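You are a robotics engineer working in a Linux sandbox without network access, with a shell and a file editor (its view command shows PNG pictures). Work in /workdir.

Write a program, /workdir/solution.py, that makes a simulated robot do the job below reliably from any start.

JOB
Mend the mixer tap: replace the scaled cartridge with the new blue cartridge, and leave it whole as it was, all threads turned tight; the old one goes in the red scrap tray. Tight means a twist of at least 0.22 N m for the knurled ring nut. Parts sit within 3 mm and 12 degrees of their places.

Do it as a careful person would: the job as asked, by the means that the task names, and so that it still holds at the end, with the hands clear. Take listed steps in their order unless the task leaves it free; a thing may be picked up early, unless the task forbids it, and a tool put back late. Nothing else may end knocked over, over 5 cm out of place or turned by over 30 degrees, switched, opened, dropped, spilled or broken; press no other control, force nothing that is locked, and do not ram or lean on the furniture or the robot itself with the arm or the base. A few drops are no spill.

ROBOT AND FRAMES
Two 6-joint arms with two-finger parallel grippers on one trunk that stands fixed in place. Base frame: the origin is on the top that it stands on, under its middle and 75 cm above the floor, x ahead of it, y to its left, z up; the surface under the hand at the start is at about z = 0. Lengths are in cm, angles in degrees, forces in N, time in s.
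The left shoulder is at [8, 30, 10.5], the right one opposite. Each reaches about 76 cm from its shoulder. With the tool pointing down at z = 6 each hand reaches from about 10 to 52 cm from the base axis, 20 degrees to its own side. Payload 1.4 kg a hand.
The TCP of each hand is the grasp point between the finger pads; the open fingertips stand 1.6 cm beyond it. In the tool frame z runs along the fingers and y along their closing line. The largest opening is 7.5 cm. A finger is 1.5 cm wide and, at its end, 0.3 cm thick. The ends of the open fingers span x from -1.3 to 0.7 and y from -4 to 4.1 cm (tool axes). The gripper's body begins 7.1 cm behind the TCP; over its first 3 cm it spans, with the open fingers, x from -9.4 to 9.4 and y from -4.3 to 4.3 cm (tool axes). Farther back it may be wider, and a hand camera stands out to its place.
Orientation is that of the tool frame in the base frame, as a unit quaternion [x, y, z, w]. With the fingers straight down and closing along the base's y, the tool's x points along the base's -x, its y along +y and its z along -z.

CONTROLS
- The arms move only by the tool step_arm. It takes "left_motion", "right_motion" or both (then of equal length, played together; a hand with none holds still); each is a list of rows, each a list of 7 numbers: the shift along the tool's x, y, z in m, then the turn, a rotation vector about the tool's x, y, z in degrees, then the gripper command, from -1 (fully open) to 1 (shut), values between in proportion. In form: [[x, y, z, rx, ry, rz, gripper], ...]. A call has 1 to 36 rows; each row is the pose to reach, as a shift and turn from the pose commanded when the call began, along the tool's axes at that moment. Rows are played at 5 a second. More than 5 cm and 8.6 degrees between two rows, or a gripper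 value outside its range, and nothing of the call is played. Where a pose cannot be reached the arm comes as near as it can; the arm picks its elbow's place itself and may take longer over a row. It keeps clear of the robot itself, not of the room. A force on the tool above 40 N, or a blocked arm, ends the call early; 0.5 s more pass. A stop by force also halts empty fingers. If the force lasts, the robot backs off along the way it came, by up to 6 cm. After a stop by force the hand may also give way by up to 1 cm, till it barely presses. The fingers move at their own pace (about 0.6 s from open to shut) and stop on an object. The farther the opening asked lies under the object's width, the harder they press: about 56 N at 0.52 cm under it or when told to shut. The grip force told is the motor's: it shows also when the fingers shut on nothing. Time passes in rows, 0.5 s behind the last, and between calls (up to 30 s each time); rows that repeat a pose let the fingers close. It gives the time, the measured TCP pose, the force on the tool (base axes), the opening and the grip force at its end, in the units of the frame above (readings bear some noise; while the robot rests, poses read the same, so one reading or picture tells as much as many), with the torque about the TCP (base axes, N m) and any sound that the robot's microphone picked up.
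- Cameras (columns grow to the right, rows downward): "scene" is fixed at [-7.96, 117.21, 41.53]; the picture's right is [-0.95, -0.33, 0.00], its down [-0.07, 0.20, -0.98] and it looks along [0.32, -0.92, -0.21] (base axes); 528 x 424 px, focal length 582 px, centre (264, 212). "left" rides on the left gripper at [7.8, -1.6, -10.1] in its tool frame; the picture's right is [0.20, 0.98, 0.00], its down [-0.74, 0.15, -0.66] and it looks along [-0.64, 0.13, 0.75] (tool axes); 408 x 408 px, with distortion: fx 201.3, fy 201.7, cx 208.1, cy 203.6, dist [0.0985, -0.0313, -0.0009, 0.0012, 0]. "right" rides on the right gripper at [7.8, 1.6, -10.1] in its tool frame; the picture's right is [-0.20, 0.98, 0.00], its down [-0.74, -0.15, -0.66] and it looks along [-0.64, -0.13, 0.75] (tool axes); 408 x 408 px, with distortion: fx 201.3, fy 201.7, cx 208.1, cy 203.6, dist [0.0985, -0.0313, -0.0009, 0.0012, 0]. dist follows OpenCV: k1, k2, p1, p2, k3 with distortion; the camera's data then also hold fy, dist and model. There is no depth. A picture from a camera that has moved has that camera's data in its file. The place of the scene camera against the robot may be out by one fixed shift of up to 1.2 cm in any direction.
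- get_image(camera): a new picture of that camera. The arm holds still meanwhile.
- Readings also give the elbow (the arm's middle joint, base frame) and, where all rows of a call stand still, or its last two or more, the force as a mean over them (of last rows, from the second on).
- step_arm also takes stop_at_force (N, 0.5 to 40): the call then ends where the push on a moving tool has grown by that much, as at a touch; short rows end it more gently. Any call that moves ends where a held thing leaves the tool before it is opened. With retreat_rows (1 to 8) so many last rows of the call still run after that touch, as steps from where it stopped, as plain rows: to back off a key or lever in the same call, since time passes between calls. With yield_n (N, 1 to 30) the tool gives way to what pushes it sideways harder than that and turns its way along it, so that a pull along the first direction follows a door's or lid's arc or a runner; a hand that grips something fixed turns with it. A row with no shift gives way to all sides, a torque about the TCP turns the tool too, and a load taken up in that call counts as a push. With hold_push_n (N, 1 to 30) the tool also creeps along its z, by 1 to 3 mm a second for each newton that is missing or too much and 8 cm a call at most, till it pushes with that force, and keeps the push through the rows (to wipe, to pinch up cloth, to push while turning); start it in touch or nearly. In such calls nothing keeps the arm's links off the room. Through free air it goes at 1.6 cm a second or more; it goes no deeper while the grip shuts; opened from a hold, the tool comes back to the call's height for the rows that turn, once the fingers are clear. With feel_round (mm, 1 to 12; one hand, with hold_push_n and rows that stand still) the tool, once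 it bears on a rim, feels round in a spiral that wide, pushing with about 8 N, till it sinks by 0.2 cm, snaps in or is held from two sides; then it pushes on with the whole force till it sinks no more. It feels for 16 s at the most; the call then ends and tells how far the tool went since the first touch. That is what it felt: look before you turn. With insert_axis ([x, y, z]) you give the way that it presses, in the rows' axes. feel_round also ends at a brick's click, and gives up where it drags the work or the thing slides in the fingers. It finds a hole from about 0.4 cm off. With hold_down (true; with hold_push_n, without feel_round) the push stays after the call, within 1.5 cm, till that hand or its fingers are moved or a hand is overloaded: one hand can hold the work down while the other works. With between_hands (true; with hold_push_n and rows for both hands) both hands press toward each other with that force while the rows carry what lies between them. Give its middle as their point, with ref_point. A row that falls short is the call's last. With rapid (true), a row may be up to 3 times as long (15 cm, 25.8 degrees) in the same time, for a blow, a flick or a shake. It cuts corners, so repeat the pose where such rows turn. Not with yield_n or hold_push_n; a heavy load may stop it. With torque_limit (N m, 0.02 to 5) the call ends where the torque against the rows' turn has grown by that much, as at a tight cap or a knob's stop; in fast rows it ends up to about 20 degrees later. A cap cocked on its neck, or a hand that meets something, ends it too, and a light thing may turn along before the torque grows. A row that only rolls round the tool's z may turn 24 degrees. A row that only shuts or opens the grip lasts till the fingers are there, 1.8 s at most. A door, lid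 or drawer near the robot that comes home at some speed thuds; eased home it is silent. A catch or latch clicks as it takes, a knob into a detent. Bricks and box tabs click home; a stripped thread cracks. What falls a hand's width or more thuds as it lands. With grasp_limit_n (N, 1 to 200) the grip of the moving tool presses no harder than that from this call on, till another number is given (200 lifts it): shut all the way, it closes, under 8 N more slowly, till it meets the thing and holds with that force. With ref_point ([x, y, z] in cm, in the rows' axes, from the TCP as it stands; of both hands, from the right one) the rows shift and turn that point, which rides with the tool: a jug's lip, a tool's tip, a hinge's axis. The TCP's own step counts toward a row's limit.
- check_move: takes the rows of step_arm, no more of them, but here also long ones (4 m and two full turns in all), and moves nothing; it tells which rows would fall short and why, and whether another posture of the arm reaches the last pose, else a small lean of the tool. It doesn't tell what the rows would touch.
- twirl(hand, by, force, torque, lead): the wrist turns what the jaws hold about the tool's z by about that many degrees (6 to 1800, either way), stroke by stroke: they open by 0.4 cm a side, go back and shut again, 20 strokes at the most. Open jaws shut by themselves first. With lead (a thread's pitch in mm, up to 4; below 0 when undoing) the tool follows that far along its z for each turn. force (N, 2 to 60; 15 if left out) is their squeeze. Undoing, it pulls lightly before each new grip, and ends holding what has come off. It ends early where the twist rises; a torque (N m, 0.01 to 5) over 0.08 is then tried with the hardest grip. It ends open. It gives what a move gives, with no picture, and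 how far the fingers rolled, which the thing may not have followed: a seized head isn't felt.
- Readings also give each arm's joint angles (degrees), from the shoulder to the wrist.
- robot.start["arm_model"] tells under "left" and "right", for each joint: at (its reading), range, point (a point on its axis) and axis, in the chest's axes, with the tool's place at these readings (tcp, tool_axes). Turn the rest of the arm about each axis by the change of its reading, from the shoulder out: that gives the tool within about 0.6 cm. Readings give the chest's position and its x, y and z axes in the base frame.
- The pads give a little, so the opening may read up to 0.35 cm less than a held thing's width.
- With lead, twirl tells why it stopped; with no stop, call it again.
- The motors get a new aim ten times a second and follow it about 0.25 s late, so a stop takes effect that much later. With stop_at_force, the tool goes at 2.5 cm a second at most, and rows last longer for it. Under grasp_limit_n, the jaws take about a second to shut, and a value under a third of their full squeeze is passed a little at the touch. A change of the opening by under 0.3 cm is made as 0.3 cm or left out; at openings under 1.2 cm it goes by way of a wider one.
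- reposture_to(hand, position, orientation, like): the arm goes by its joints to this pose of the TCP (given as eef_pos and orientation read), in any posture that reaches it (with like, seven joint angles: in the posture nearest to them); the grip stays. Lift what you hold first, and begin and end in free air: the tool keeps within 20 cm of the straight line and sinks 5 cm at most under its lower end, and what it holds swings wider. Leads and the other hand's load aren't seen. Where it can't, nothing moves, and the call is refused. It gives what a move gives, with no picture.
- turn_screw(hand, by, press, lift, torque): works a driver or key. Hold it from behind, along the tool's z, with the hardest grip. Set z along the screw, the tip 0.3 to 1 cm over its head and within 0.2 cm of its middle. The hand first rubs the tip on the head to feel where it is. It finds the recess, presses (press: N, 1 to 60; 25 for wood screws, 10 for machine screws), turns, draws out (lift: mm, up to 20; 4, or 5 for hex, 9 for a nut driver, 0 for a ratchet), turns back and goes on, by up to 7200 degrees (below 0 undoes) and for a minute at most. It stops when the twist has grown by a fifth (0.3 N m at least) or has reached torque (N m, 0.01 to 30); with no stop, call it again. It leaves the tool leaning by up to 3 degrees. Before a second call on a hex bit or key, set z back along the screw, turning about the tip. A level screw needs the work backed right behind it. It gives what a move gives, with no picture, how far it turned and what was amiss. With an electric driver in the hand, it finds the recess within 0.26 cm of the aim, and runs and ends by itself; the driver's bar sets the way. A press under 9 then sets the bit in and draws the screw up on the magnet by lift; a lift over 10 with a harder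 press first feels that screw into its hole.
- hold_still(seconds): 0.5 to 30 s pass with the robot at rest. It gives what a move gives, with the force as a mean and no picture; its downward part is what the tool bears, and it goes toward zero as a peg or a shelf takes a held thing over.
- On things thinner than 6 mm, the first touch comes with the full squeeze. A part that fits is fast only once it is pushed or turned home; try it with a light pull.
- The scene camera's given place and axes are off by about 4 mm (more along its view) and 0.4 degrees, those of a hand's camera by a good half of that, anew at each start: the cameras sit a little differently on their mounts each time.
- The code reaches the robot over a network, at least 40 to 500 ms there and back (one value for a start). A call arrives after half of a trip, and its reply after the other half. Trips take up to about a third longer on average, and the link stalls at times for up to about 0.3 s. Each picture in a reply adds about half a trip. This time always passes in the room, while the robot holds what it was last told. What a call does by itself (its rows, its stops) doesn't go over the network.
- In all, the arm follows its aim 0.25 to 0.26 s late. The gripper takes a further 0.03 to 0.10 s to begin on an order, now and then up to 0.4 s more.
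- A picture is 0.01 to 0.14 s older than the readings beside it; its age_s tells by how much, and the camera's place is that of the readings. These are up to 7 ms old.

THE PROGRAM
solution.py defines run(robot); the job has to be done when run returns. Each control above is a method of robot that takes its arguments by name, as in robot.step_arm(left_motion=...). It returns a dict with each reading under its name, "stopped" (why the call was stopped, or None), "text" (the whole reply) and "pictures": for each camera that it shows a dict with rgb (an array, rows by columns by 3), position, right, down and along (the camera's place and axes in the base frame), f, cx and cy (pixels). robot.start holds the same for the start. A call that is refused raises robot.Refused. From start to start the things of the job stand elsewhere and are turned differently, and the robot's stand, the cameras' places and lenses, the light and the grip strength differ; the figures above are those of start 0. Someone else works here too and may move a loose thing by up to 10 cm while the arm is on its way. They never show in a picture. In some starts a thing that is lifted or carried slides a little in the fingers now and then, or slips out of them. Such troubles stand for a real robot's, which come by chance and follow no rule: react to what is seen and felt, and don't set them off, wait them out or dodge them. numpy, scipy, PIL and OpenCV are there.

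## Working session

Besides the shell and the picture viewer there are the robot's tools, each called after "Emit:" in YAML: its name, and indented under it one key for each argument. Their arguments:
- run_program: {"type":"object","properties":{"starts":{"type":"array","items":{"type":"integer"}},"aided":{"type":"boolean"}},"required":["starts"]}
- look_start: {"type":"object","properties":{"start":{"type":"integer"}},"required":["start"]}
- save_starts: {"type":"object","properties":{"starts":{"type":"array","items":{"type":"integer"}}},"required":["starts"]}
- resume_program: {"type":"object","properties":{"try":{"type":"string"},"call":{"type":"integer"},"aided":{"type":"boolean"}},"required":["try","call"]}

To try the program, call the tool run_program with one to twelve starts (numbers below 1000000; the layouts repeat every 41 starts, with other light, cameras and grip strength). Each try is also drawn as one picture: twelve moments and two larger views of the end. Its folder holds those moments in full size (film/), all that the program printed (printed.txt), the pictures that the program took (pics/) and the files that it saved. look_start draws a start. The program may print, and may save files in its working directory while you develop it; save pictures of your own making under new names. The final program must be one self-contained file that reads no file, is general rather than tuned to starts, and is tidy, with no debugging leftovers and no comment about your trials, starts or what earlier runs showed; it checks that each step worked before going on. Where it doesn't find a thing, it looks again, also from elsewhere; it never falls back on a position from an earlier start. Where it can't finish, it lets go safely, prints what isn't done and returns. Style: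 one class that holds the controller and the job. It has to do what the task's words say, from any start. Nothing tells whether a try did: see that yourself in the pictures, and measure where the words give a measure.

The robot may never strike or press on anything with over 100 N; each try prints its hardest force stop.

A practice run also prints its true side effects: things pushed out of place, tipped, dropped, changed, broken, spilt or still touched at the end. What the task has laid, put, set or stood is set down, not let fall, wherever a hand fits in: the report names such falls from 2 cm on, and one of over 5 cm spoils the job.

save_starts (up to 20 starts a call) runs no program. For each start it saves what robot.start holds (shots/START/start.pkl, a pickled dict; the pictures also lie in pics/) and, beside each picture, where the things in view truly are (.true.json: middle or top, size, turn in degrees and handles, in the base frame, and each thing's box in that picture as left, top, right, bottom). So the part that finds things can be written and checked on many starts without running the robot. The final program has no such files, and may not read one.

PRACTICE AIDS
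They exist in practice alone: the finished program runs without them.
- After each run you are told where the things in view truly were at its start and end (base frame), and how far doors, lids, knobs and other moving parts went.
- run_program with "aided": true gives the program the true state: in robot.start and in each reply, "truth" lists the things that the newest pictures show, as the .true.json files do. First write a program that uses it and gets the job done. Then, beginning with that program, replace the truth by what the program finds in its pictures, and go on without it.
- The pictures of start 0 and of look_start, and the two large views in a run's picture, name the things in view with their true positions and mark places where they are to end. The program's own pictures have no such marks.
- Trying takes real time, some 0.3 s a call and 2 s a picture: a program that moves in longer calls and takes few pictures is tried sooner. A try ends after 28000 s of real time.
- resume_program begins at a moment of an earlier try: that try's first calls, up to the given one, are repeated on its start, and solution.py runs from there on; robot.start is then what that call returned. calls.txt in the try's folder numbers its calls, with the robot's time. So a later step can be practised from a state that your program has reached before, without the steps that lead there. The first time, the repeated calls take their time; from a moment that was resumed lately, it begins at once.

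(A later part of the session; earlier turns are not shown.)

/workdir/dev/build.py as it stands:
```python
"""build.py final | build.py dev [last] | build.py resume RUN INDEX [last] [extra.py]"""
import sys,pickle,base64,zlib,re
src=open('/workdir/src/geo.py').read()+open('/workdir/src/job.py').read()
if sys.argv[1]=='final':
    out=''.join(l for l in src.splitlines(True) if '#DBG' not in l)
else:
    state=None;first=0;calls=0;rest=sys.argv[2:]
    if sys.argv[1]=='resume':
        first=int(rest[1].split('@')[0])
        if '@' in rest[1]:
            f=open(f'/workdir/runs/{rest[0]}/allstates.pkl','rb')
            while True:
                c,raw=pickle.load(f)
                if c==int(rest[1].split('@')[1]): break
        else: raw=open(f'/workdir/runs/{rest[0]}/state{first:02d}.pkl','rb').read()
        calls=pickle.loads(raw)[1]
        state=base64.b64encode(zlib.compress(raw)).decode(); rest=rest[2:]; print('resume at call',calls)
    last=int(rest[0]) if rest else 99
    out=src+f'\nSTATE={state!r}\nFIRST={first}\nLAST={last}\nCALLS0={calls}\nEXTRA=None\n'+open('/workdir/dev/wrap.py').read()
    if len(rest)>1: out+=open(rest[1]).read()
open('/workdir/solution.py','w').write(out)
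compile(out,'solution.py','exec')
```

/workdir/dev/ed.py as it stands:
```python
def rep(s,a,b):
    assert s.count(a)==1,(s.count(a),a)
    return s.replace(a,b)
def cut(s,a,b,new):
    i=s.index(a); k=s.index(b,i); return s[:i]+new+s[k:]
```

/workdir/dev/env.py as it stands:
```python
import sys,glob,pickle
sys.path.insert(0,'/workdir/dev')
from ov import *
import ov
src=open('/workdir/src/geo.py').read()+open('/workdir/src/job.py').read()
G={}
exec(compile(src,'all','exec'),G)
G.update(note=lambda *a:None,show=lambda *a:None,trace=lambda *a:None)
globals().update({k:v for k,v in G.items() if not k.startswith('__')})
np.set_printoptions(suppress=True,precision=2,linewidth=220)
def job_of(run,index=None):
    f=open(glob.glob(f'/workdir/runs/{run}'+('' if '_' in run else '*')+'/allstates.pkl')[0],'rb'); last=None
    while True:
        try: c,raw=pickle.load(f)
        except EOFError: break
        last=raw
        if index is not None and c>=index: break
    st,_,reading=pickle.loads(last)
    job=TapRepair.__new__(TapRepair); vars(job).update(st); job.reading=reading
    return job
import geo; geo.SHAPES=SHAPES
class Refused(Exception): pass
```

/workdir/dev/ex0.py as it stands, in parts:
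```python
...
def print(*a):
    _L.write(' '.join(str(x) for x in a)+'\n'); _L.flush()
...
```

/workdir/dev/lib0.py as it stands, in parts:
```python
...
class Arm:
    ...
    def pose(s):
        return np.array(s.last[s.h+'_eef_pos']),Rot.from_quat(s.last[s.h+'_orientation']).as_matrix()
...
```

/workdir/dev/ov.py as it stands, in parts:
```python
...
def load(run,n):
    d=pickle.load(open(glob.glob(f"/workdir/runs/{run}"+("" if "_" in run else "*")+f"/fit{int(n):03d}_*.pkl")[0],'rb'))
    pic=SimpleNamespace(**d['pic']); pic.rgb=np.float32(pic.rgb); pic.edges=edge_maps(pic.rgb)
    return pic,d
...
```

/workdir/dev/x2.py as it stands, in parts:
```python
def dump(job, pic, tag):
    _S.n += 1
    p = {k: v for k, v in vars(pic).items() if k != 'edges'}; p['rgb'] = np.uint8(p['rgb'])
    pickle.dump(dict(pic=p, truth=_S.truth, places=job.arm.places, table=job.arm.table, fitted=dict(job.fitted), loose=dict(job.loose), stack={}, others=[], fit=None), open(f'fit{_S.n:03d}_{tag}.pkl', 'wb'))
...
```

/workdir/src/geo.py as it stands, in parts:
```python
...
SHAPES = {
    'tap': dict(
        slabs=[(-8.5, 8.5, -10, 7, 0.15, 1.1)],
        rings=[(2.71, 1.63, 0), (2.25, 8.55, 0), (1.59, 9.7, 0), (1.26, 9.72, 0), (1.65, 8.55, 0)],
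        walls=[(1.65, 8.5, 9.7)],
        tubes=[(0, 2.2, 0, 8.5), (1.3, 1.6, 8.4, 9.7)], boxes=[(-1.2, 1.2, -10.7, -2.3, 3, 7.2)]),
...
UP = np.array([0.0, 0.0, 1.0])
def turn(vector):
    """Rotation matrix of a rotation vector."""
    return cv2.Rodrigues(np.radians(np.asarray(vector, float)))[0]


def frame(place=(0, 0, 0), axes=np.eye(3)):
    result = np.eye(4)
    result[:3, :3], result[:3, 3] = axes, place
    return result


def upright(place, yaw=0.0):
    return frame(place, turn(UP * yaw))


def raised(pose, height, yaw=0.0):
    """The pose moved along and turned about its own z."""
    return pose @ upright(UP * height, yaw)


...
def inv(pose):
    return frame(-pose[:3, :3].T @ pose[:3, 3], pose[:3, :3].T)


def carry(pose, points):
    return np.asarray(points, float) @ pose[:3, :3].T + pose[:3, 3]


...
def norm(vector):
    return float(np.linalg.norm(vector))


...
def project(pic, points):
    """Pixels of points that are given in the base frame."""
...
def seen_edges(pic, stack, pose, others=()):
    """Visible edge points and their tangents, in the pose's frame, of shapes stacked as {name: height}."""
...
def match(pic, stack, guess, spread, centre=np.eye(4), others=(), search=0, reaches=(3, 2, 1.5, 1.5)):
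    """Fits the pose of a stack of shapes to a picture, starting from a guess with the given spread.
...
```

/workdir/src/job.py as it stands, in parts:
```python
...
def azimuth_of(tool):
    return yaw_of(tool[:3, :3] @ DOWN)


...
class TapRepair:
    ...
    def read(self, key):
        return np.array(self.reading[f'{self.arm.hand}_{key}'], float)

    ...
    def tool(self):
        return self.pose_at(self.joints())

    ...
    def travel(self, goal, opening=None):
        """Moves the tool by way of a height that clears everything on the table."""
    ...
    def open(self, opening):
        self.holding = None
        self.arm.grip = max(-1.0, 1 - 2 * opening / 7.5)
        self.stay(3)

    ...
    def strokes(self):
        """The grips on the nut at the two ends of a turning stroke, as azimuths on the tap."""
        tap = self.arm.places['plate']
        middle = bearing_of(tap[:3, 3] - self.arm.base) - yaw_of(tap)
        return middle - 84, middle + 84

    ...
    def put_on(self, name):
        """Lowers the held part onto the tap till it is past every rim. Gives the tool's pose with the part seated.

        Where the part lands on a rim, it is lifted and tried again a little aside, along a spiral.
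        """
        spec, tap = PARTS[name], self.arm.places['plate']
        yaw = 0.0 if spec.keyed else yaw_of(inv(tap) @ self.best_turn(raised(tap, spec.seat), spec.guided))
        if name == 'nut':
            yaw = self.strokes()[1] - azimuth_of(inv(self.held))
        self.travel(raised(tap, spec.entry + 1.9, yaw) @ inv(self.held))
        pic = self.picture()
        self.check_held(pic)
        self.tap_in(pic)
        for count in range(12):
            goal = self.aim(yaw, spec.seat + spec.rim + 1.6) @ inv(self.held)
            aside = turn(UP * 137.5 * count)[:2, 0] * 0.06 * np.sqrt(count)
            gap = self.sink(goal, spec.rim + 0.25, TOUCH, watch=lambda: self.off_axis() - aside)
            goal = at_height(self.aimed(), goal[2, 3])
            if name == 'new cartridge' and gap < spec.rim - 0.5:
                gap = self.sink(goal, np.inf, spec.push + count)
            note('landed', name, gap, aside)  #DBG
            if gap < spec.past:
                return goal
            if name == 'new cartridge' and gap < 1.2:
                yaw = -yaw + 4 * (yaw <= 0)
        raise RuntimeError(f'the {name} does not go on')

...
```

```bash
cd /workdir/dev && cat > /tmp/t5.py <<'EOF'
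import sys,re,os; sys.path.insert(0,'/workdir/dev')
from env import *
import copy
if not os.path.exists('/tmp/lev.pkl'):
  D=[]
  for r in sorted(glob.glob('/workdir/runs/02[36]_*')):
    run=os.path.basename(r); t=open(r+'/log.txt').read()
    ns=[int(a) for a in re.findall(r'\[fit(\d+)\]\naim ',t)]
    if not ns or 'seat gap lever' not in t: continue
    final={}
    for f in sorted(glob.glob(r+'/fit*.pkl'))[ns[0]:]:
        for x in pickle.load(open(f,'rb'))['truth'] or []:
            if 'centre' in x: final[x['name']]=x
    for n in ns:
        d=pickle.load(open(glob.glob(r+f'/fit{n:03d}_*')[0],'rb')); name,held=d['others'][0]
        if name!='lever': continue
        tr=[x for x in d['truth'] if x['name']=='mixer lever' and 'centre' in x][0]
        fin=final['mixer lever']; tap=d['fit']['pose']; ty=final['mixer tap']['yaw']
        def hub(x): return np.array(x['centre'])+(turn(UP*x['yaw'])@[0,2.8,0])
        true=turn(-UP*ty)@(hub(tr)-hub(fin))
        D.append((run,n,true,tr['yaw']-ty,tr['tilt'])); break
  pickle.dump(D,open('/tmp/lev.pkl','wb'))
D=pickle.load(open('/tmp/lev.pkl','rb'))
L=[(load(run,n),true,yaw) for run,n,true,yaw,_ in D]
base=copy.deepcopy(SHAPES['lever'])
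def ev(label,sp=(0.12,0.05,0.12,0.6,1.5,2),its=3,fromheld=False,**kw):
    SHAPES['lever'].update(base); SHAPES['lever'].update(kw); E=[]
    for (pic,d),true,yaw in L:
        tap=d['fit']['pose']; T=tap@upright(true+UP*12,yaw); p=d['others'][0][1] if fromheld else T; s=0
        for _ in range(its):
            f=match(pic,{'lever':0.},p,sp,inv(p)@pic.tool@frame(UP*.8),[(k,raised(tap,v)) for k,v in d['stack'].items()],5); p=f.pose; s=f.support
        e=(p-T)[:3,3]; out=-pic.tool[:3,0]*[1,1,0]; out/=norm(out)
        E.append([e@out,e@np.cross(UP,out),e[2],np.degrees(p[:3,2]@out),s])
    E=np.array(E); print(label,'mean',E.mean(0),'sd',E.std(0)); return E
if __name__=='__main__':
    ev('as logged',its=0,fromheld=True)
    ev('from truth')
    ev('from truth x8',its=8)
    ev('from held x8',its=8,fromheld=True)
    ev('r1.88',its=8,fromheld=True,rings=[(1.88,0.1,0),(1.58,2.38,0)],walls=[(1.88,0,1.6)])
    ims=[]
    for (pic,d),true,yaw in [L[i] for i in (0,1,10,18,19,22)]:
        T=d['fit']['pose']@upright(true+UP*12,yaw); SHAPES['lever'].update(base)
        c=project(pic,carry(T,[0,-1.5,2])).astype(int); S=4; h=62
        im=cv2.resize(np.uint8(np.clip(pic.rgb[c[1]-h:c[1]+h,c[0]-h:c[0]+h]*1.3,0,255)),None,fx=S,fy=S,interpolation=cv2.INTER_CUBIC)
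        for P,col in ((T,(0,255,0)),(d['others'][0][1],(255,0,0))):
            for q in project(pic,carry(P,seen_edges(pic,{'lever':0.},P)[0])): cv2.circle(im,tuple(((q-c+h+.5)*S).astype(int).tolist()),1,col,-1)
        ims.append(im)
    cv2.imwrite('/tmp/a.png',np.vstack([np.hstack(ims[:3]),np.hstack(ims[3:])])[...,::-1])
EOF
OMP_NUM_THREADS=1 python3 /tmp/t5.py
```

```text
as logged mean [ 0.11 -0.01 -0.09 -0.07  0.  ] sd [0.1  0.06 0.09 0.48 0.  ]
from truth mean [-0.01 -0.01  0.    0.62  0.8 ] sd [0.06 0.06 0.06 0.7  0.05]
from truth x8 mean [-0.01 -0.02  0.    0.63  0.8 ] sd [0.06 0.06 0.06 0.7  0.05]
from held x8 mean [ 0.12 -0.01 -0.1  -0.04  0.77] sd [0.1  0.06 0.09 0.52 0.05]
r1.88 mean [ 0.13 -0.   -0.08 -0.8   0.74] sd [0.12 0.07 0.11 0.56 0.06]
```

View /tmp/a.png

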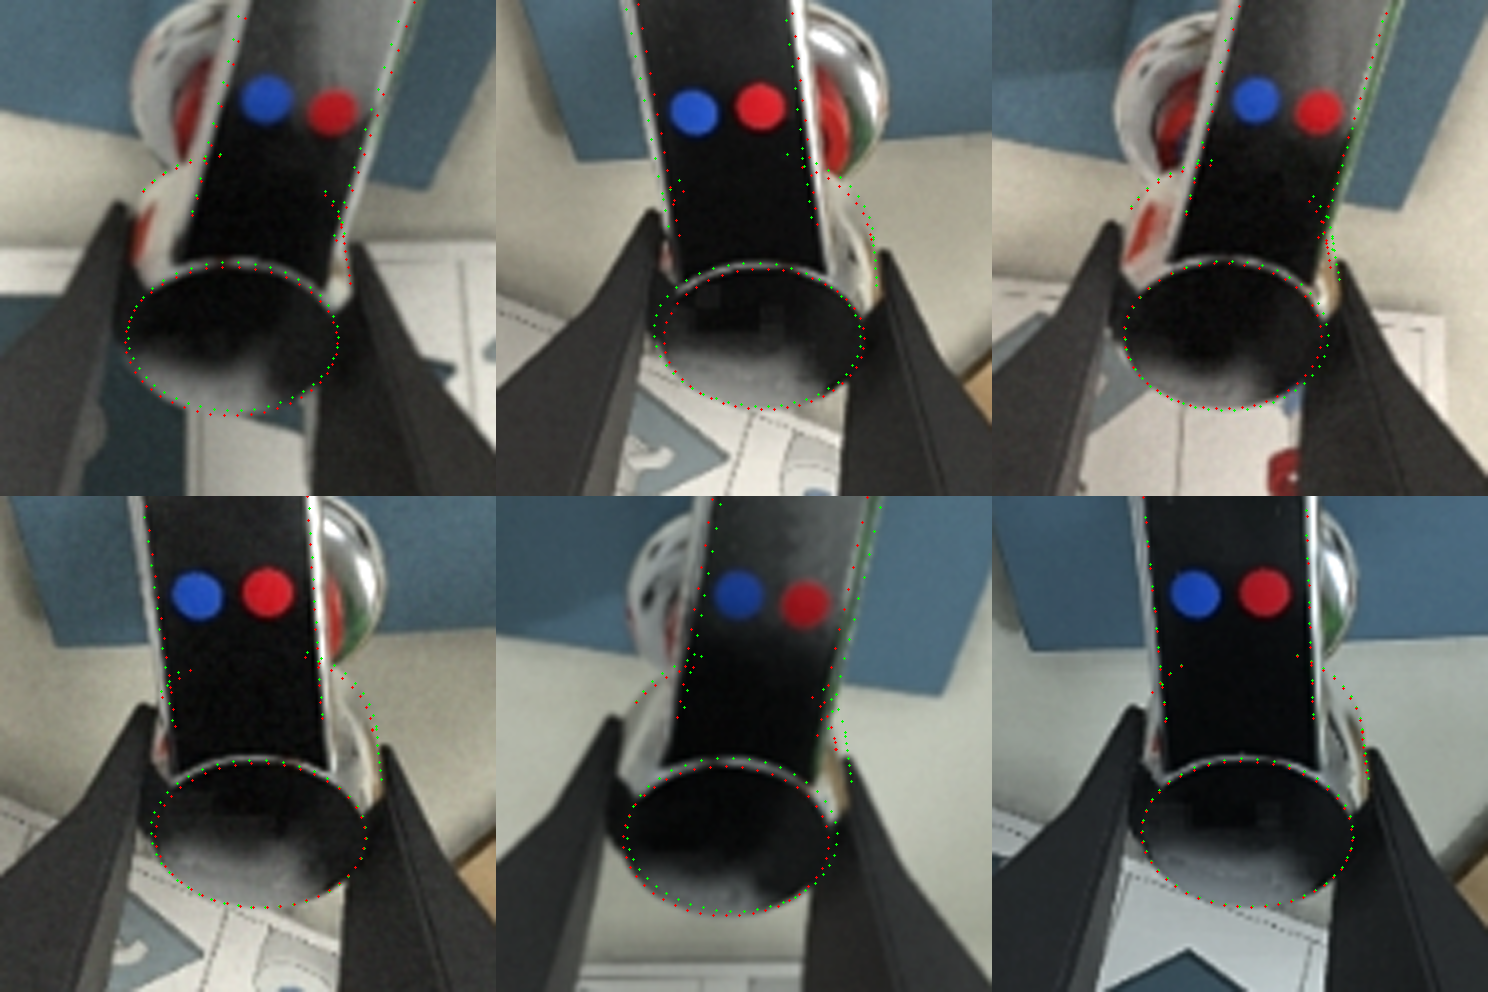

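```bash
cd /workdir/dev && cat > /tmp/t6.py <<'EOF'
import sys; sys.path.insert(0,'/tmp')
from t5 import *
SHAPES['lever'].update(base)
sp=(0.12,0.05,0.12,0.6,1.5,2); R=[]
for (pic,d),true,yaw in L:
    tap=d['fit']['pose']; T=tap@upright(true+UP*12,yaw); p=d['others'][0][1]; out=-pic.tool[:3,0]*[1,1,0]; out/=norm(out)
    ray=pic.pose[:3,3]-carry(p,UP*2); ray/=norm(ray); row=[]
    for s in (-0.15,0,0.15,0.3,0.45):
        g=frame(ray*s)@p
        f=match(pic,{'lever':0.},g,sp,inv(g)@pic.tool@frame(UP*.8),[(k,raised(tap,v)) for k,v in d['stack'].items()],5)
        row.append(((f.pose-T)[:3,3]@out,f.support,f.score))
    R.append(row); print(' | '.join('%5.2f %.2f %2.0f'%r for r in row))
R=np.array(R)
for k,l in ((1,'support'),(2,'score')):
    e=R[np.arange(len(R)),R[:,:,k].argmax(1),0]; print(l,e.mean(),e.std())
EOF
OMP_NUM_THREADS=1 python3 /tmp/t6.py
```

```text
 0.07 0.79 28 | -0.03 0.81 31 | -0.05 0.75 32 | -0.24 0.59 20 | -0.33 0.63 18
 0.42 0.67 24 |  0.34 0.72 29 |  0.15 0.84 31 |  0.05 0.80 34 |  0.03 0.79 34
 0.09 0.69 28 |  0.00 0.76 35 | -0.13 0.79 36 | -0.14 0.81 36 | -0.26 0.66 25
 0.18 0.64 24 |  0.08 0.73 30 | -0.04 0.79 34 | -0.13 0.77 32 | -0.14 0.77 31
 0.18 0.74 32 |  0.06 0.79 34 | -0.08 0.82 35 | -0.09 0.83 35 | -0.24 0.66 24
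 0.21 0.70 25 |  0.12 0.76 27 | -0.04 0.68 26 | -0.10 0.70 27 | -0.11 0.71 27
 0.12 0.78 32 | -0.01 0.78 32 | -0.16 0.75 31 | -0.19 0.75 31 | -0.20 0.74 30
 0.21 0.70 36 |  0.14 0.74 37 |  0.10 0.74 36 | -0.04 0.67 28 | -0.10 0.68 27
 0.18 0.78 31 |  0.11 0.81 33 |  0.02 0.84 37 | -0.00 0.84 36 | -0.04 0.78 33
 0.30 0.67 33 |  0.21 0.73 35 |  0.04 0.80 36 | -0.05 0.85 40 | -0.13 0.74 30
 0.35 0.80 33 |  0.24 0.75 34 |  0.08 0.81 34 | -0.02 0.83 37 | -0.04 0.82 37
 0.09 0.85 28 |  0.03 0.87 33 | -0.04 0.85 32 | -0.05 0.85 32 | -0.05 0.85 32
 0.21 0.75 30 |  0.10 0.78 31 | -0.04 0.82 35 | -0.05 0.84 35 | -0.13 0.72 25
 0.30 0.68 30 |  0.21 0.74 31 |  0.12 0.75 30 | -0.05 0.77 35 | -0.05 0.76 35
 0.11 0.68 25 |  0.04 0.74 26 | -0.07 0.76 29 | -0.09 0.76 29 | -0.14 0.73 29
 0.23 0.68 34 |  0.13 0.78 37 | -0.09 0.86 40 | -0.10 0.84 40 | -0.18 0.69 29
 0.09 0.79 35 | -0.02 0.86 37 | -0.02 0.87 37 | -0.08 0.82 31 | -0.39 0.67 23
 0.19 0.72 29 |  0.08 0.77 31 | -0.09 0.77 32 | -0.10 0.75 32 | -0.18 0.69 22
 0.29 0.56 22 |  0.23 0.63 26 |  0.09 0.77 31 | -0.01 0.75 31 | -0.02 0.77 31
 0.41 0.66 28 |  0.31 0.76 33 |  0.13 0.73 30 |  0.06 0.70 32 |  0.03 0.70 31
 0.19 0.72 28 |  0.19 0.73 28 |  0.11 0.80 28 |  0.01 0.82 27 | -0.00 0.81 27
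 0.13 0.82 29 |  0.10 0.83 28 | -0.07 0.76 31 | -0.09 0.75 31 | -0.12 0.75 31
 0.14 0.67 28 |  0.01 0.82 33 | -0.07 0.82 33 | -0.08 0.82 33 | -0.23 0.63 22
support 0.008985155464011959 0.1046323984576676
score -0.010030495810127776 0.10524568750042759
```

```bash
cd /workdir/dev && cat > /tmp/t6.py <<'EOF'
import sys; sys.path.insert(0,'/tmp')
from t5 import *
sp=(0.12,0.05,0.12,0.6,1.5,2)
def go(label,shifts,its,key=lambda f:f.score,**kw):
    E=[]; SHAPES['lever'].update(base); SHAPES['lever'].update(kw)
    for (pic,d),true,yaw in L:
        tap=d['fit']['pose']; T=tap@upright(true+UP*12,yaw); p=d['others'][0][1]; out=-pic.tool[:3,0]*[1,1,0]; out/=norm(out)
        ray=pic.pose[:3,3]-carry(p,UP*2); ray/=norm(ray)
        for _ in range(its):
            f=max((match(pic,{'lever':0.},g,sp,inv(g)@pic.tool@frame(UP*.8),[(k,raised(tap,v)) for k,v in d['stack'].items()],5) for g in [frame(ray*s)@p for s in shifts]),key=key); p=f.pose
        E.append((p-T)[:3,3]@out)
    E=np.array(E); print(label,shifts,its,'%.3f %.3f'%(E.mean(),E.std()),np.sort(E),flush=True)
go('nudge',(0.1,),3); go('nudge',(0.1,),8)
go('nudge',(0.15,),3); go('nudge',(0.15,),8)
go('multi',(0,0.25),3,key=lambda f:f.support)
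go('multi',(0,0.25),3)
EOF
OMP_NUM_THREADS=1 python3 /tmp/t6.py
```

```text
nudge (0.1,) 3 0.001 0.128 [-0.15 -0.14 -0.11 -0.09 -0.08 -0.08 -0.08 -0.07 -0.07 -0.06 -0.05 -0.05 -0.04 -0.02 -0.   -0.    0.    0.07  0.1   0.11  0.23  0.3   0.33]
nudge (0.1,) 8 -0.020 0.115 [-0.2  -0.15 -0.14 -0.13 -0.09 -0.08 -0.08 -0.07 -0.07 -0.07 -0.05 -0.05 -0.04 -0.03 -0.02 -0.    0.    0.    0.07  0.1   0.11  0.22  0.3 ]
nudge (0.15,) 3 -0.067 0.063 [-0.2  -0.15 -0.14 -0.13 -0.12 -0.12 -0.1  -0.09 -0.09 -0.07 -0.07 -0.07 -0.07 -0.06 -0.06 -0.05 -0.02 -0.02 -0.01 -0.    0.    0.01  0.09]
nudge (0.15,) 8 -0.073 0.066 [-0.21 -0.16 -0.15 -0.14 -0.13 -0.12 -0.12 -0.1  -0.1  -0.08 -0.07 -0.07 -0.07 -0.06 -0.06 -0.05 -0.03 -0.02 -0.01 -0.01 -0.    0.01  0.09]
multi (0, 0.25) 3 0.008 0.108 [-0.14 -0.14 -0.11 -0.1  -0.07 -0.07 -0.06 -0.05 -0.04 -0.03 -0.02 -0.02 -0.01 -0.01  0.    0.02  0.07  0.08  0.11  0.12  0.12  0.21  0.31]
multi (0, 0.25) 3 -0.017 0.111 [-0.14 -0.14 -0.13 -0.12 -0.11 -0.11 -0.11 -0.1  -0.06 -0.05 -0.04 -0.04 -0.02 -0.01 -0.01  0.01  0.01  0.02  0.02  0.1   0.14  0.19  0.31]
```

```bash
cd /workdir/dev && sed -i '/^go(/d' /tmp/t6.py && cat >> /tmp/t6.py <<'EOF'
go('1.62',(0.16,),4,rings=[(1.9,0.1,0),(1.62,2.38,0)])
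go('1.62',(0.2,),4,rings=[(1.9,0.1,0),(1.62,2.38,0)])
ln=lambda w:[((x, -1.9, 2.2), (0.8 * x, -7.15, 1.9)) for x in (-w, w)] + [((-0.5, -7.55, 1.9), (0.5, -7.55, 1.9))]
go('1.62 w1.02',(0.2,),4,rings=[(1.9,0.1,0),(1.62,2.38,0)],lines=ln(1.02))
go('1.62 w1.02',(0.2,),12,rings=[(1.9,0.1,0),(1.62,2.38,0)],lines=ln(1.02))
go('1.61 w1.04',(0.2,),4,rings=[(1.9,0.1,0),(1.61,2.38,0)],lines=ln(1.04))
EOF
OMP_NUM_THREADS=1 python3 /tmp/t6.py
```

```text
1.62 (0.16,) 4 -0.098 0.091 [-0.3  -0.23 -0.22 -0.21 -0.18 -0.16 -0.15 -0.13 -0.12 -0.12 -0.11 -0.11 -0.11 -0.08 -0.07 -0.04 -0.04 -0.01 -0.01  0.01  0.03  0.04  0.05]
1.62 (0.2,) 4 -0.189 0.121 [-0.4  -0.37 -0.36 -0.35 -0.34 -0.33 -0.28 -0.24 -0.21 -0.2  -0.16 -0.15 -0.14 -0.14 -0.13 -0.13 -0.1  -0.08 -0.08 -0.05 -0.04 -0.04  0.01]
1.62 w1.02 (0.2,) 4 -0.174 0.184 [-0.63 -0.42 -0.35 -0.35 -0.33 -0.31 -0.31 -0.25 -0.24 -0.23 -0.2  -0.19 -0.15 -0.14 -0.09 -0.07 -0.05 -0.03  0.02  0.02  0.05  0.1   0.16]
1.62 w1.02 (0.2,) 12 -0.430 0.448 [-1.38 -1.29 -1.08 -1.04 -0.85 -0.74 -0.66 -0.64 -0.53 -0.38 -0.36 -0.34 -0.27 -0.27 -0.23 -0.08 -0.06 -0.03  0.02  0.03  0.05  0.1   0.16]
1.61 w1.04 (0.2,) 4 -0.129 0.124 [-0.4  -0.36 -0.26 -0.24 -0.22 -0.2  -0.19 -0.18 -0.18 -0.18 -0.13 -0.13 -0.1  -0.1  -0.08 -0.07 -0.05 -0.04 -0.02 -0.02 -0.02  0.09  0.13]
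```

```bash
cd /workdir && cat > /tmp/e6.py <<'EOF'
import sys; sys.path.insert(0,'/workdir/dev')
from ed import *
s=open('/workdir/src/job.py').read()
s=rep(s,"""            yaw = self.strokes()[1] - azimuth_of(inv(self.held))
        self.travel(""","""            yaw = self.strokes()[1] - azimuth_of(inv(self.held))
        if name == 'lever':
            # Its fit starts a little nearer to the camera, so as to take the outer edge of the bevel and not the inner one.
            self.held = frame(0.22 * self.arm.mount[:3, 3] / norm(self.arm.mount[:3, 3])) @ self.held
        self.travel(""")
open('/workdir/src/job.py','w').write(s)
EOF
python3 /tmp/e6.py && python3 dev/build.py dev
```

```text
(no output)
```

Emit:
run_program:
  starts: [123,124,125,126,127,128,129,130,135,138,141,142]
  aided: true

```text
start 123: the program ran to its end; ended at 1002 s after 653 calls; force stops 0; side effects: none; picture: runs/030_start123/film.png
truly, at the start (base frame, cm): mixer tap middle [30.4, 15.0, 4.9], turned -64.0 degrees; blue cartridge middle [36.5, 39.3, 4.5], turned -102.0 degrees; dome cover middle [32.0, 15.8, 9.6], turned -64.0 degrees; mixer lever middle [29.5, 14.6, 13.2], turned -64.0 degrees; red scrap tray top [30.2, -8.5, 0.4], turned -78.0 degrees; mixer tap leaflet middle [56.8, 15.6, 13.3], turned -91.0 degrees; spare parts board middle [31.1, 46.5, 0.6], turned -102.0 degrees; red scrap tray middle [30.2, -8.5, 1.1], turned -78.0 degrees
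truly, at the end (base frame, cm): mixer tap middle [30.4, 15.0, 4.9], turned -64.0 degrees; dome cover middle [32.0, 15.8, 9.6], turned -64.0 degrees; mixer lever middle [29.5, 14.6, 13.2], turned -64.0 degrees; scaled cartridge middle [29.1, -6.8, 3.8], turned -47.0 degrees; red scrap tray top [30.2, -8.5, 0.4], turned -78.0 degrees; spare parts board middle [31.1, 46.5, 0.6], turned -102.0 degrees; red scrap tray middle [30.2, -8.5, 1.1], turned -78.0 degrees; mixer tap leaflet middle [56.8, 15.6, 13.3], turned -91.0 degrees
The tap is mended, and the old cartridge is in the tray.

start 124: the program ran to its end; ended at 1129 s after 639 calls; force stops 0; side effects: none; picture: runs/030_start124/film.png
truly, at the start (base frame, cm): mixer tap middle [34.0, 13.6, 4.9], turned -105.0 degrees; blue cartridge middle [38.0, 39.3, 4.5], turned -73.0 degrees; dome cover middle [35.6, 13.1, 9.6], turned -105.0 degrees; mixer lever middle [32.9, 13.8, 13.2], turned -105.0 degrees; red scrap tray top [34.8, -11.0, 0.4], turned -108.0 degrees; mixer tap leaflet middle [56.9, 21.1, 13.3], turned -91.0 degrees; spare parts board middle [29.7, 43.0, 0.6], turned -73.0 degrees; red scrap tray middle [34.8, -11.0, 1.1], turned -108.0 degrees
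truly, at the end (base frame, cm): mixer tap middle [34.0, 13.6, 4.9], turned -105.0 degrees; dome cover middle [35.6, 13.1, 9.6], turned -106.0 degrees; mixer lever middle [32.9, 13.8, 13.2], turned -104.0 degrees; scaled cartridge middle [33.8, -9.5, 3.8], turned -109.0 degrees; red scrap tray top [34.8, -11.0, 0.4], turned -108.0 degrees; spare parts board middle [29.7, 43.0, 0.6], turned -73.0 degrees; red scrap tray middle [34.8, -11.0, 1.1], turned -108.0 degrees; mixer tap leaflet middle [56.9, 21.1, 13.3], turned -91.0 degrees
The tap is mended, and the old cartridge is in the tray.

start 125: the program ran to its end; ended at 941 s after 619 calls; force stops 0; side effects: none; picture: runs/030_start125/film.png
truly, at the start (base frame, cm): mixer tap middle [29.8, 12.5, 4.9], turned -119.0 degrees; blue cartridge middle [39.8, 33.9, 4.5], turned -95.0 degrees; dome cover middle [31.3, 11.7, 9.6], turned -119.0 degrees; mixer lever middle [28.9, 13.0, 13.2], turned -119.0 degrees; red scrap tray top [30.5, -10.2, 0.4], turned -92.0 degrees; spare parts board middle [33.5, 40.4, 0.6], turned -95.0 degrees; red scrap tray middle [30.5, -10.2, 1.1], turned -92.0 degrees; mixer tap leaflet middle [55.1, 4.5, 13.3], turned -93.0 degrees
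truly, at the end (base frame, cm): mixer tap middle [29.8, 12.5, 4.9], turned -119.0 degrees; dome cover middle [31.3, 11.7, 9.6], turned -119.0 degrees; mixer lever middle [28.9, 13.0, 13.2], turned -118.0 degrees; scaled cartridge middle [29.7, -8.3, 3.8], turned -153.0 degrees; red scrap tray top [30.5, -10.2, 0.4], turned -92.0 degrees; spare parts board middle [33.5, 40.4, 0.6], turned -95.0 degrees; red scrap tray middle [30.5, -10.2, 1.1], turned -92.0 degrees
The tap is mended, and the old cartridge is in the tray.

start 126: the program ran to its end; ended at 1054 s after 701 calls; force stops 0; side effects: none; picture: runs/030_start126/film.png
truly, at the start (base frame, cm): mixer tap middle [20.4, -0.6, 4.9], turned -106.0 degrees; blue cartridge middle [35.7, 18.8, 4.5], turned -104.0 degrees; dome cover middle [22.0, -1.0, 9.6], turned -106.0 degrees; mixer lever middle [19.3, -0.3, 13.2], turned -106.0 degrees; red scrap tray top [32.9, -31.7, 0.4], turned -121.0 degrees; red scrap tray middle [32.9, -31.7, 1.1], turned -121.0 degrees; spare parts board middle [30.5, 26.3, 0.6], turned -104.0 degrees; mixer tap leaflet middle [57.5, -2.3, 13.3], turned -95.0 degrees
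truly, at the end (base frame, cm): mixer tap middle [20.4, -0.6, 4.9], turned -106.0 degrees; dome cover middle [22.0, -1.0, 9.6], turned -106.0 degrees; mixer lever middle [19.3, -0.3, 13.2], turned -105.0 degrees; scaled cartridge middle [32.5, -29.8, 3.8], turned -121.0 degrees; red scrap tray top [32.9, -31.7, 0.4], turned -121.0 degrees; red scrap tray middle [32.9, -31.7, 1.1], turned -121.0 degrees; spare parts board middle [30.5, 26.3, 0.6], turned -104.0 degrees
The tap is mended, and the old cartridge is in the tray.

start 127: the program ran to its end; ended at 1048 s after 658 calls; force stops 0; side effects: none; picture: runs/030_start127/film.png
truly, at the start (base frame, cm): mixer tap middle [23.9, 8.8, 4.9], turned -73.0 degrees; blue cartridge middle [35.6, 27.9, 4.5], turned -101.0 degrees; dome cover middle [25.5, 9.3, 9.6], turned -73.0 degrees; mixer lever middle [22.8, 8.5, 13.2], turned -73.0 degrees; red scrap tray top [28.5, -15.2, 0.4], turned -127.0 degrees; spare parts board middle [30.0, 35.1, 0.6], turned -101.0 degrees; red scrap tray middle [28.5, -15.2, 1.1], turned -127.0 degrees; mixer tap leaflet middle [56.8, 2.4, 13.3], turned -92.0 degrees
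truly, at the end (base frame, cm): mixer tap middle [23.9, 8.8, 4.9], turned -73.0 degrees; dome cover middle [25.5, 9.3, 9.6], turned -68.0 degrees; mixer lever middle [22.8, 8.4, 13.2], turned -71.0 degrees; scaled cartridge middle [27.8, -13.7, 3.8], turned -127.0 degrees; red scrap tray top [28.5, -15.2, 0.4], turned -127.0 degrees; spare parts board middle [30.0, 35.1, 0.6], turned -101.0 degrees; red scrap tray middle [28.5, -15.2, 1.1], turned -127.0 degrees
The tap is mended, and the old cartridge is in the tray.

start 128: the program ran to its end; ended at 958 s after 665 calls; force stops 0; side effects: none; picture: runs/030_start128/film.png
truly, at the start (base frame, cm): mixer tap middle [23.0, 7.8, 4.9], turned -126.0 degrees; blue cartridge middle [36.4, 27.7, 4.5], turned -97.0 degrees; red collar ring middle [24.4, 6.8, 11.2], turned -126.0 degrees; dome cover middle [24.4, 6.8, 9.6], turned -126.0 degrees; mixer lever middle [22.1, 8.5, 13.2], turned -126.0 degrees; red scrap tray top [26.0, -20.9, 0.4], turned -91.0 degrees; spare parts board middle [30.3, 34.5, 0.6], turned -97.0 degrees; red scrap tray middle [26.0, -20.9, 1.1], turned -91.0 degrees; mixer tap leaflet middle [54.8, -4.8, 13.3], turned -103.0 degrees
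truly, at the end (base frame, cm): mixer tap middle [23.0, 7.8, 4.9], turned -126.0 degrees; red collar ring middle [24.4, 6.8, 11.2], turned -126.0 degrees; dome cover middle [24.4, 6.8, 9.6], turned -125.0 degrees; mixer lever middle [22.1, 8.4, 13.2], turned -124.0 degrees; scaled cartridge middle [26.6, -21.0, 3.8], turned -168.0 degrees; red scrap tray top [26.0, -20.9, 0.4], turned -91.0 degrees; spare parts board middle [30.3, 34.5, 0.6], turned -97.0 degrees; red scrap tray middle [26.0, -20.9, 1.1], turned -91.0 degrees; mixer tap leaflet middle [54.8, -4.8, 13.3], turned -103.0 degrees
The tap is mended, and the old cartridge is in the tray.

start 129: the program ran to its end; ended at 957 s after 634 calls; force stops 0; side effects: none; picture: runs/030_start129/film.png
truly, at the start (base frame, cm): mixer tap middle [34.0, 14.8, 4.9], turned -112.0 degrees; blue cartridge middle [39.3, 38.1, 4.5], turned -86.0 degrees; dome cover middle [35.6, 14.2, 9.6], turned -112.0 degrees; mixer lever middle [33.0, 15.2, 13.2], turned -112.0 degrees; red scrap tray top [29.5, -9.4, 0.4], turned -87.0 degrees; spare parts board middle [32.1, 43.6, 0.6], turned -86.0 degrees; mixer tap leaflet middle [57.3, 12.8, 13.3], turned -90.0 degrees; red scrap tray middle [29.5, -9.4, 1.1], turned -87.0 degrees
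truly, at the end (base frame, cm): mixer tap middle [34.0, 14.8, 4.9], turned -112.0 degrees; dome cover middle [35.6, 14.2, 9.6], turned -112.0 degrees; mixer lever middle [33.0, 15.2, 13.2], turned -111.0 degrees; scaled cartridge middle [28.5, -7.3, 3.8], turned -149.0 degrees; red scrap tray top [29.5, -9.4, 0.4], turned -87.0 degrees; spare parts board middle [32.1, 43.6, 0.6], turned -86.0 degrees; red scrap tray middle [29.5, -9.4, 1.1], turned -87.0 degrees; mixer tap leaflet middle [57.3, 12.8, 13.3], turned -90.0 degrees
The tap is mended, and the old cartridge is in the tray.

start 130: the program ran to its end; ended at 686 s after 409 calls; force stops 10, the hardest at 64 N; side effects: none; picture: runs/030_start130/film.png
truly, at the start (base frame, cm): mixer tap middle [35.6, 14.4, 4.9], turned -99.0 degrees; blue cartridge middle [38.2, 38.9, 4.5], turned -69.0 degrees; red collar ring middle [37.3, 14.1, 11.2], turned -99.0 degrees; dome cover middle [37.3, 14.1, 9.6], turned -99.0 degrees; mixer lever middle [34.5, 14.5, 13.2], turned -99.0 degrees; mixer tap leaflet middle [58.3, 23.0, 13.3], turned -88.0 degrees; spare parts board middle [29.7, 42.1, 0.6], turned -69.0 degrees; red scrap tray middle [28.4, -7.2, 1.1], turned -74.0 degrees
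truly, at the end (base frame, cm): mixer tap middle [35.6, 14.4, 4.9], turned -99.0 degrees; red collar ring middle [28.7, 34.1, 1.6], turned -109.0 degrees; knurled ring nut middle [28.0, 41.3, 1.8], turned -44.0 degrees; dome cover middle [34.7, 52.2, 2.2], turned -37.0 degrees; mixer lever middle [23.9, 43.7, 2.3], turned -45.0 degrees; scaled cartridge middle [27.3, -5.1, 3.8], turned -165.0 degrees; red scrap tray top [28.4, -7.2, 0.4], turned -74.0 degrees; spare parts board middle [29.7, 42.1, 0.6], turned -69.0 degrees; red scrap tray middle [28.4, -7.2, 1.1], turned -74.0 degrees; mixer tap leaflet middle [58.3, 23.0, 13.3], turned -88.0 degrees
Stopped: the hand met something on its way. Not done: fit the nut; fit the dome; fit the collar; fit the lever; take the hand away.

start 135: the program ran to its end; ended at 1036 s after 616 calls; force stops 0; side effects: none; picture: runs/030_start135/film.png
truly, at the start (base frame, cm): mixer tap middle [29.3, 16.1, 4.9], turned -92.0 degrees; blue cartridge middle [38.8, 38.6, 4.5], turned -92.0 degrees; dome cover middle [31.0, 16.0, 9.6], turned -92.0 degrees; mixer lever middle [28.2, 16.1, 13.2], turned -92.0 degrees; red scrap tray top [26.8, -7.8, 0.4], turned -66.0 degrees; spare parts board middle [32.2, 44.8, 0.6], turned -92.0 degrees; mixer tap leaflet middle [54.3, 7.8, 13.3], turned -86.0 degrees; red scrap tray middle [26.8, -7.8, 1.1], turned -66.0 degrees
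truly, at the end (base frame, cm): mixer tap middle [29.3, 16.1, 4.9], turned -92.0 degrees; dome cover middle [31.0, 16.1, 9.6], turned -92.0 degrees; mixer lever middle [28.2, 16.1, 13.2], turned -92.0 degrees; scaled cartridge middle [26.0, -5.7, 3.8], turned -156.0 degrees; red scrap tray top [26.8, -7.8, 0.4], turned -66.0 degrees; spare parts board middle [32.3, 44.8, 0.6], turned -92.0 degrees; red scrap tray middle [26.8, -7.8, 1.1], turned -66.0 degrees
The tap is mended, and the old cartridge is in the tray.

start 138: the program ran to its end; ended at 1202 s after 722 calls; force stops 0; side effects: none; picture: runs/030_start138/film.png
truly, at the start (base frame, cm): mixer tap middle [20.9, -0.9, 4.9], turned -84.0 degrees; blue cartridge middle [38.1, 17.2, 4.5], turned -89.0 degrees; red collar ring middle [22.6, -0.7, 11.2], turned -84.0 degrees; dome cover middle [22.6, -0.7, 9.6], turned -84.0 degrees; mixer lever middle [19.8, -1.0, 13.2], turned -84.0 degrees; red scrap tray top [28.5, -26.2, 0.4], turned -109.0 degrees; spare parts board middle [31.2, 23.1, 0.6], turned -89.0 degrees; red scrap tray middle [28.5, -26.2, 1.1], turned -109.0 degrees; mixer tap leaflet middle [57.4, -2.9, 13.3], turned -85.0 degrees
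truly, at the end (base frame, cm): mixer tap middle [20.9, -0.9, 4.9], turned -84.0 degrees; red collar ring middle [22.7, -0.7, 11.2], turned -10.0 degrees; dome cover middle [22.6, -0.7, 9.6], turned -84.0 degrees; mixer lever middle [19.8, -1.0, 13.2], turned -83.0 degrees; scaled cartridge middle [28.2, -26.4, 3.8], turned -109.0 degrees; red scrap tray top [28.5, -26.2, 0.4], turned -109.0 degrees; red scrap tray middle [28.5, -26.2, 1.1], turned -109.0 degrees; spare parts board middle [31.2, 23.1, 0.6], turned -89.0 degrees
The tap is mended, and the old cartridge is in the tray.

start 141: the program ran to its end; ended at 235 s after 87 calls; force stops 0; side effects: none; picture: runs/030_start141/film.png
truly, at the start (base frame, cm): mixer tap middle [28.2, 5.5, 4.9], turned -65.0 degrees; blue cartridge middle [36.3, 23.9, 4.5], turned -93.0 degrees; dome cover middle [29.7, 6.3, 9.6], turned -65.0 degrees; mixer lever middle [27.2, 5.1, 13.2], turned -65.0 degrees; red scrap tray top [37.8, -16.8, 0.4], turned -75.0 degrees; spare parts board middle [29.8, 30.3, 0.6], turned -93.0 degrees; red scrap tray middle [37.8, -16.8, 1.1], turned -75.0 degrees; mixer tap leaflet middle [58.3, 16.3, 13.3], turned -94.0 degrees
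truly, at the end (base frame, cm): mixer tap middle [28.2, 5.5, 4.9], turned -65.0 degrees; blue cartridge middle [36.3, 23.9, 4.5], turned -93.0 degrees; dome cover middle [29.7, 6.3, 9.6], turned -65.0 degrees; mixer lever middle [27.2, 5.1, 13.2], turned -65.0 degrees; red scrap tray top [37.8, -16.8, 0.4], turned -75.0 degrees; spare parts board middle [29.8, 30.3, 0.6], turned -93.0 degrees; red scrap tray middle [37.8, -16.8, 1.1], turned -75.0 degrees
truly, parts that move: brown mailer left inner wall turns from 90 (shut) to 0 (open) degrees: 0 at the start, 0 to 0 on the way, 0 at the end
Stopped: 'yaw'. Not done: find the tap, the tray and the new cartridge; take the lever off; take the collar off; take the dome off; take the nut off; get a hand to the old cartridge; put the old cartridge in the tray; fit the new cartridge; fit the nut; fit the dome; fit the collar; fit the lever; take the hand away.

start 142: the program ran to its end; ended at 946 s after 669 calls; force stops 0; side effects: none; picture: runs/030_start142/film.png
truly, at the start (base frame, cm): mixer tap middle [26.3, 12.7, 4.9], turned -98.0 degrees; blue cartridge middle [38.3, 33.3, 4.5], turned -79.0 degrees; red collar ring middle [28.0, 12.5, 11.2], turned -98.0 degrees; dome cover middle [28.0, 12.5, 9.6], turned -98.0 degrees; mixer lever middle [25.2, 12.9, 13.2], turned -98.0 degrees; red scrap tray top [27.2, -15.7, 0.4], turned -95.0 degrees; spare parts board middle [30.4, 37.9, 0.6], turned -79.0 degrees; red scrap tray middle [27.2, -15.7, 1.1], turned -95.0 degrees; mixer tap leaflet middle [52.1, 0.2, 13.3], turned -99.0 degrees
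truly, at the end (base frame, cm): mixer tap middle [26.3, 12.7, 4.9], turned -98.0 degrees; red collar ring middle [28.0, 12.5, 11.2], turned -96.0 degrees; dome cover middle [28.0, 12.5, 9.6], turned -98.0 degrees; mixer lever middle [25.2, 12.8, 13.2], turned -98.0 degrees; scaled cartridge middle [26.9, -13.9, 3.8], turned -124.0 degrees; red scrap tray top [27.2, -15.7, 0.4], turned -95.0 degrees; spare parts board middle [30.4, 37.8, 0.6], turned -79.0 degrees; red scrap tray middle [27.2, -15.7, 1.1], turned -95.0 degrees; mixer tap leaflet middle [52.1, 0.2, 13.3], turned -99.0 degrees
The tap is mended, and the old cartridge is in the tray.
```

```bash
cd /workdir && cat > dev/sum.sh <<'EOF'
for r in /workdir/runs/$1_start*; do n=$(basename $r); printf "== $n: "; grep -E 'TROUBLE|^stroke [0-9]+ (0\.[2-9]|1)|^landed' $r/log.txt | sed 's/\[[^]]*\]//; s/landed //' | awk '{printf "%s; ", $0} END{print ""}' | cut -c1-700; done
EOF
bash dev/sum.sh 030
```

```text
== 030_start123: new cartridge -0.30 ; nut 0.50 ; stroke 6 0.61; dome -0.26 ; collar 0.09 ; lever -0.05 ; 
== 030_start124: new cartridge -0.20 ; nut 0.45 ; stroke 6 0.54; dome 1.60 ; dome -0.12 ; collar 0.01 ; lever 0.15 ; 
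== 030_start125: new cartridge -0.18 ; nut 0.48 ; stroke 6 0.55; dome 0.01 ; collar -0.01 ; lever -0.07 ; 
== 030_start126: new cartridge -0.16 ; nut 0.47 ; stroke 6 0.61; dome 1.61 ; dome 0.10 ; collar -0.04 ; lever -0.07 ; 
== 030_start127: new cartridge -0.26 ; nut 0.40 ; stroke 6 0.63; dome 1.31 ; dome -0.06 ; collar -0.20 ; lever 0.05 ; 
== 030_start128: new cartridge -0.14 ; nut 0.86 ; nut 0.41 ; stroke 6 0.56; dome 0.01 ; collar -0.07 ; lever 0.01 ; 
== 030_start129: new cartridge -0.26 ; nut 0.49 ; stroke 6 0.50; stroke 7 0.77; dome 0.02 ; collar -0.09 ; lever -0.01 ; 
== 030_start130: new cartridge -0.27 ; TROUBLE the hand met something on its way ; TROUBLE the hand met something on its way ; TROUBLE the hand met something on its way ; TROUBLE the hand met something on its way ; TROUBLE the hand met something on its way ; TROUBLE the hand met something on its way ; 
== 030_start135: new cartridge -0.21 ; nut 0.43 ; stroke 6 0.58; dome -0.00 ; collar -0.10 ; lever 0.13 ; 
== 030_start138: new cartridge -0.16 ; TROUBLE the nut has moved ; nut 0.48 ; stroke 7 0.94; dome 0.07 ; collar 0.17 ; lever -0.09 ; 
== 030_start141: TROUBLE 'yaw' ; TROUBLE 'yaw' ; TROUBLE 'yaw' ; TROUBLE 'yaw' ; TROUBLE 'yaw' ; TROUBLE 'yaw' ; 
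== 030_start142: new cartridge -0.26 ; nut 0.55 ; stroke 8 0.88; dome 0.03 ; collar -0.05 ; lever 0.02 ; 
```

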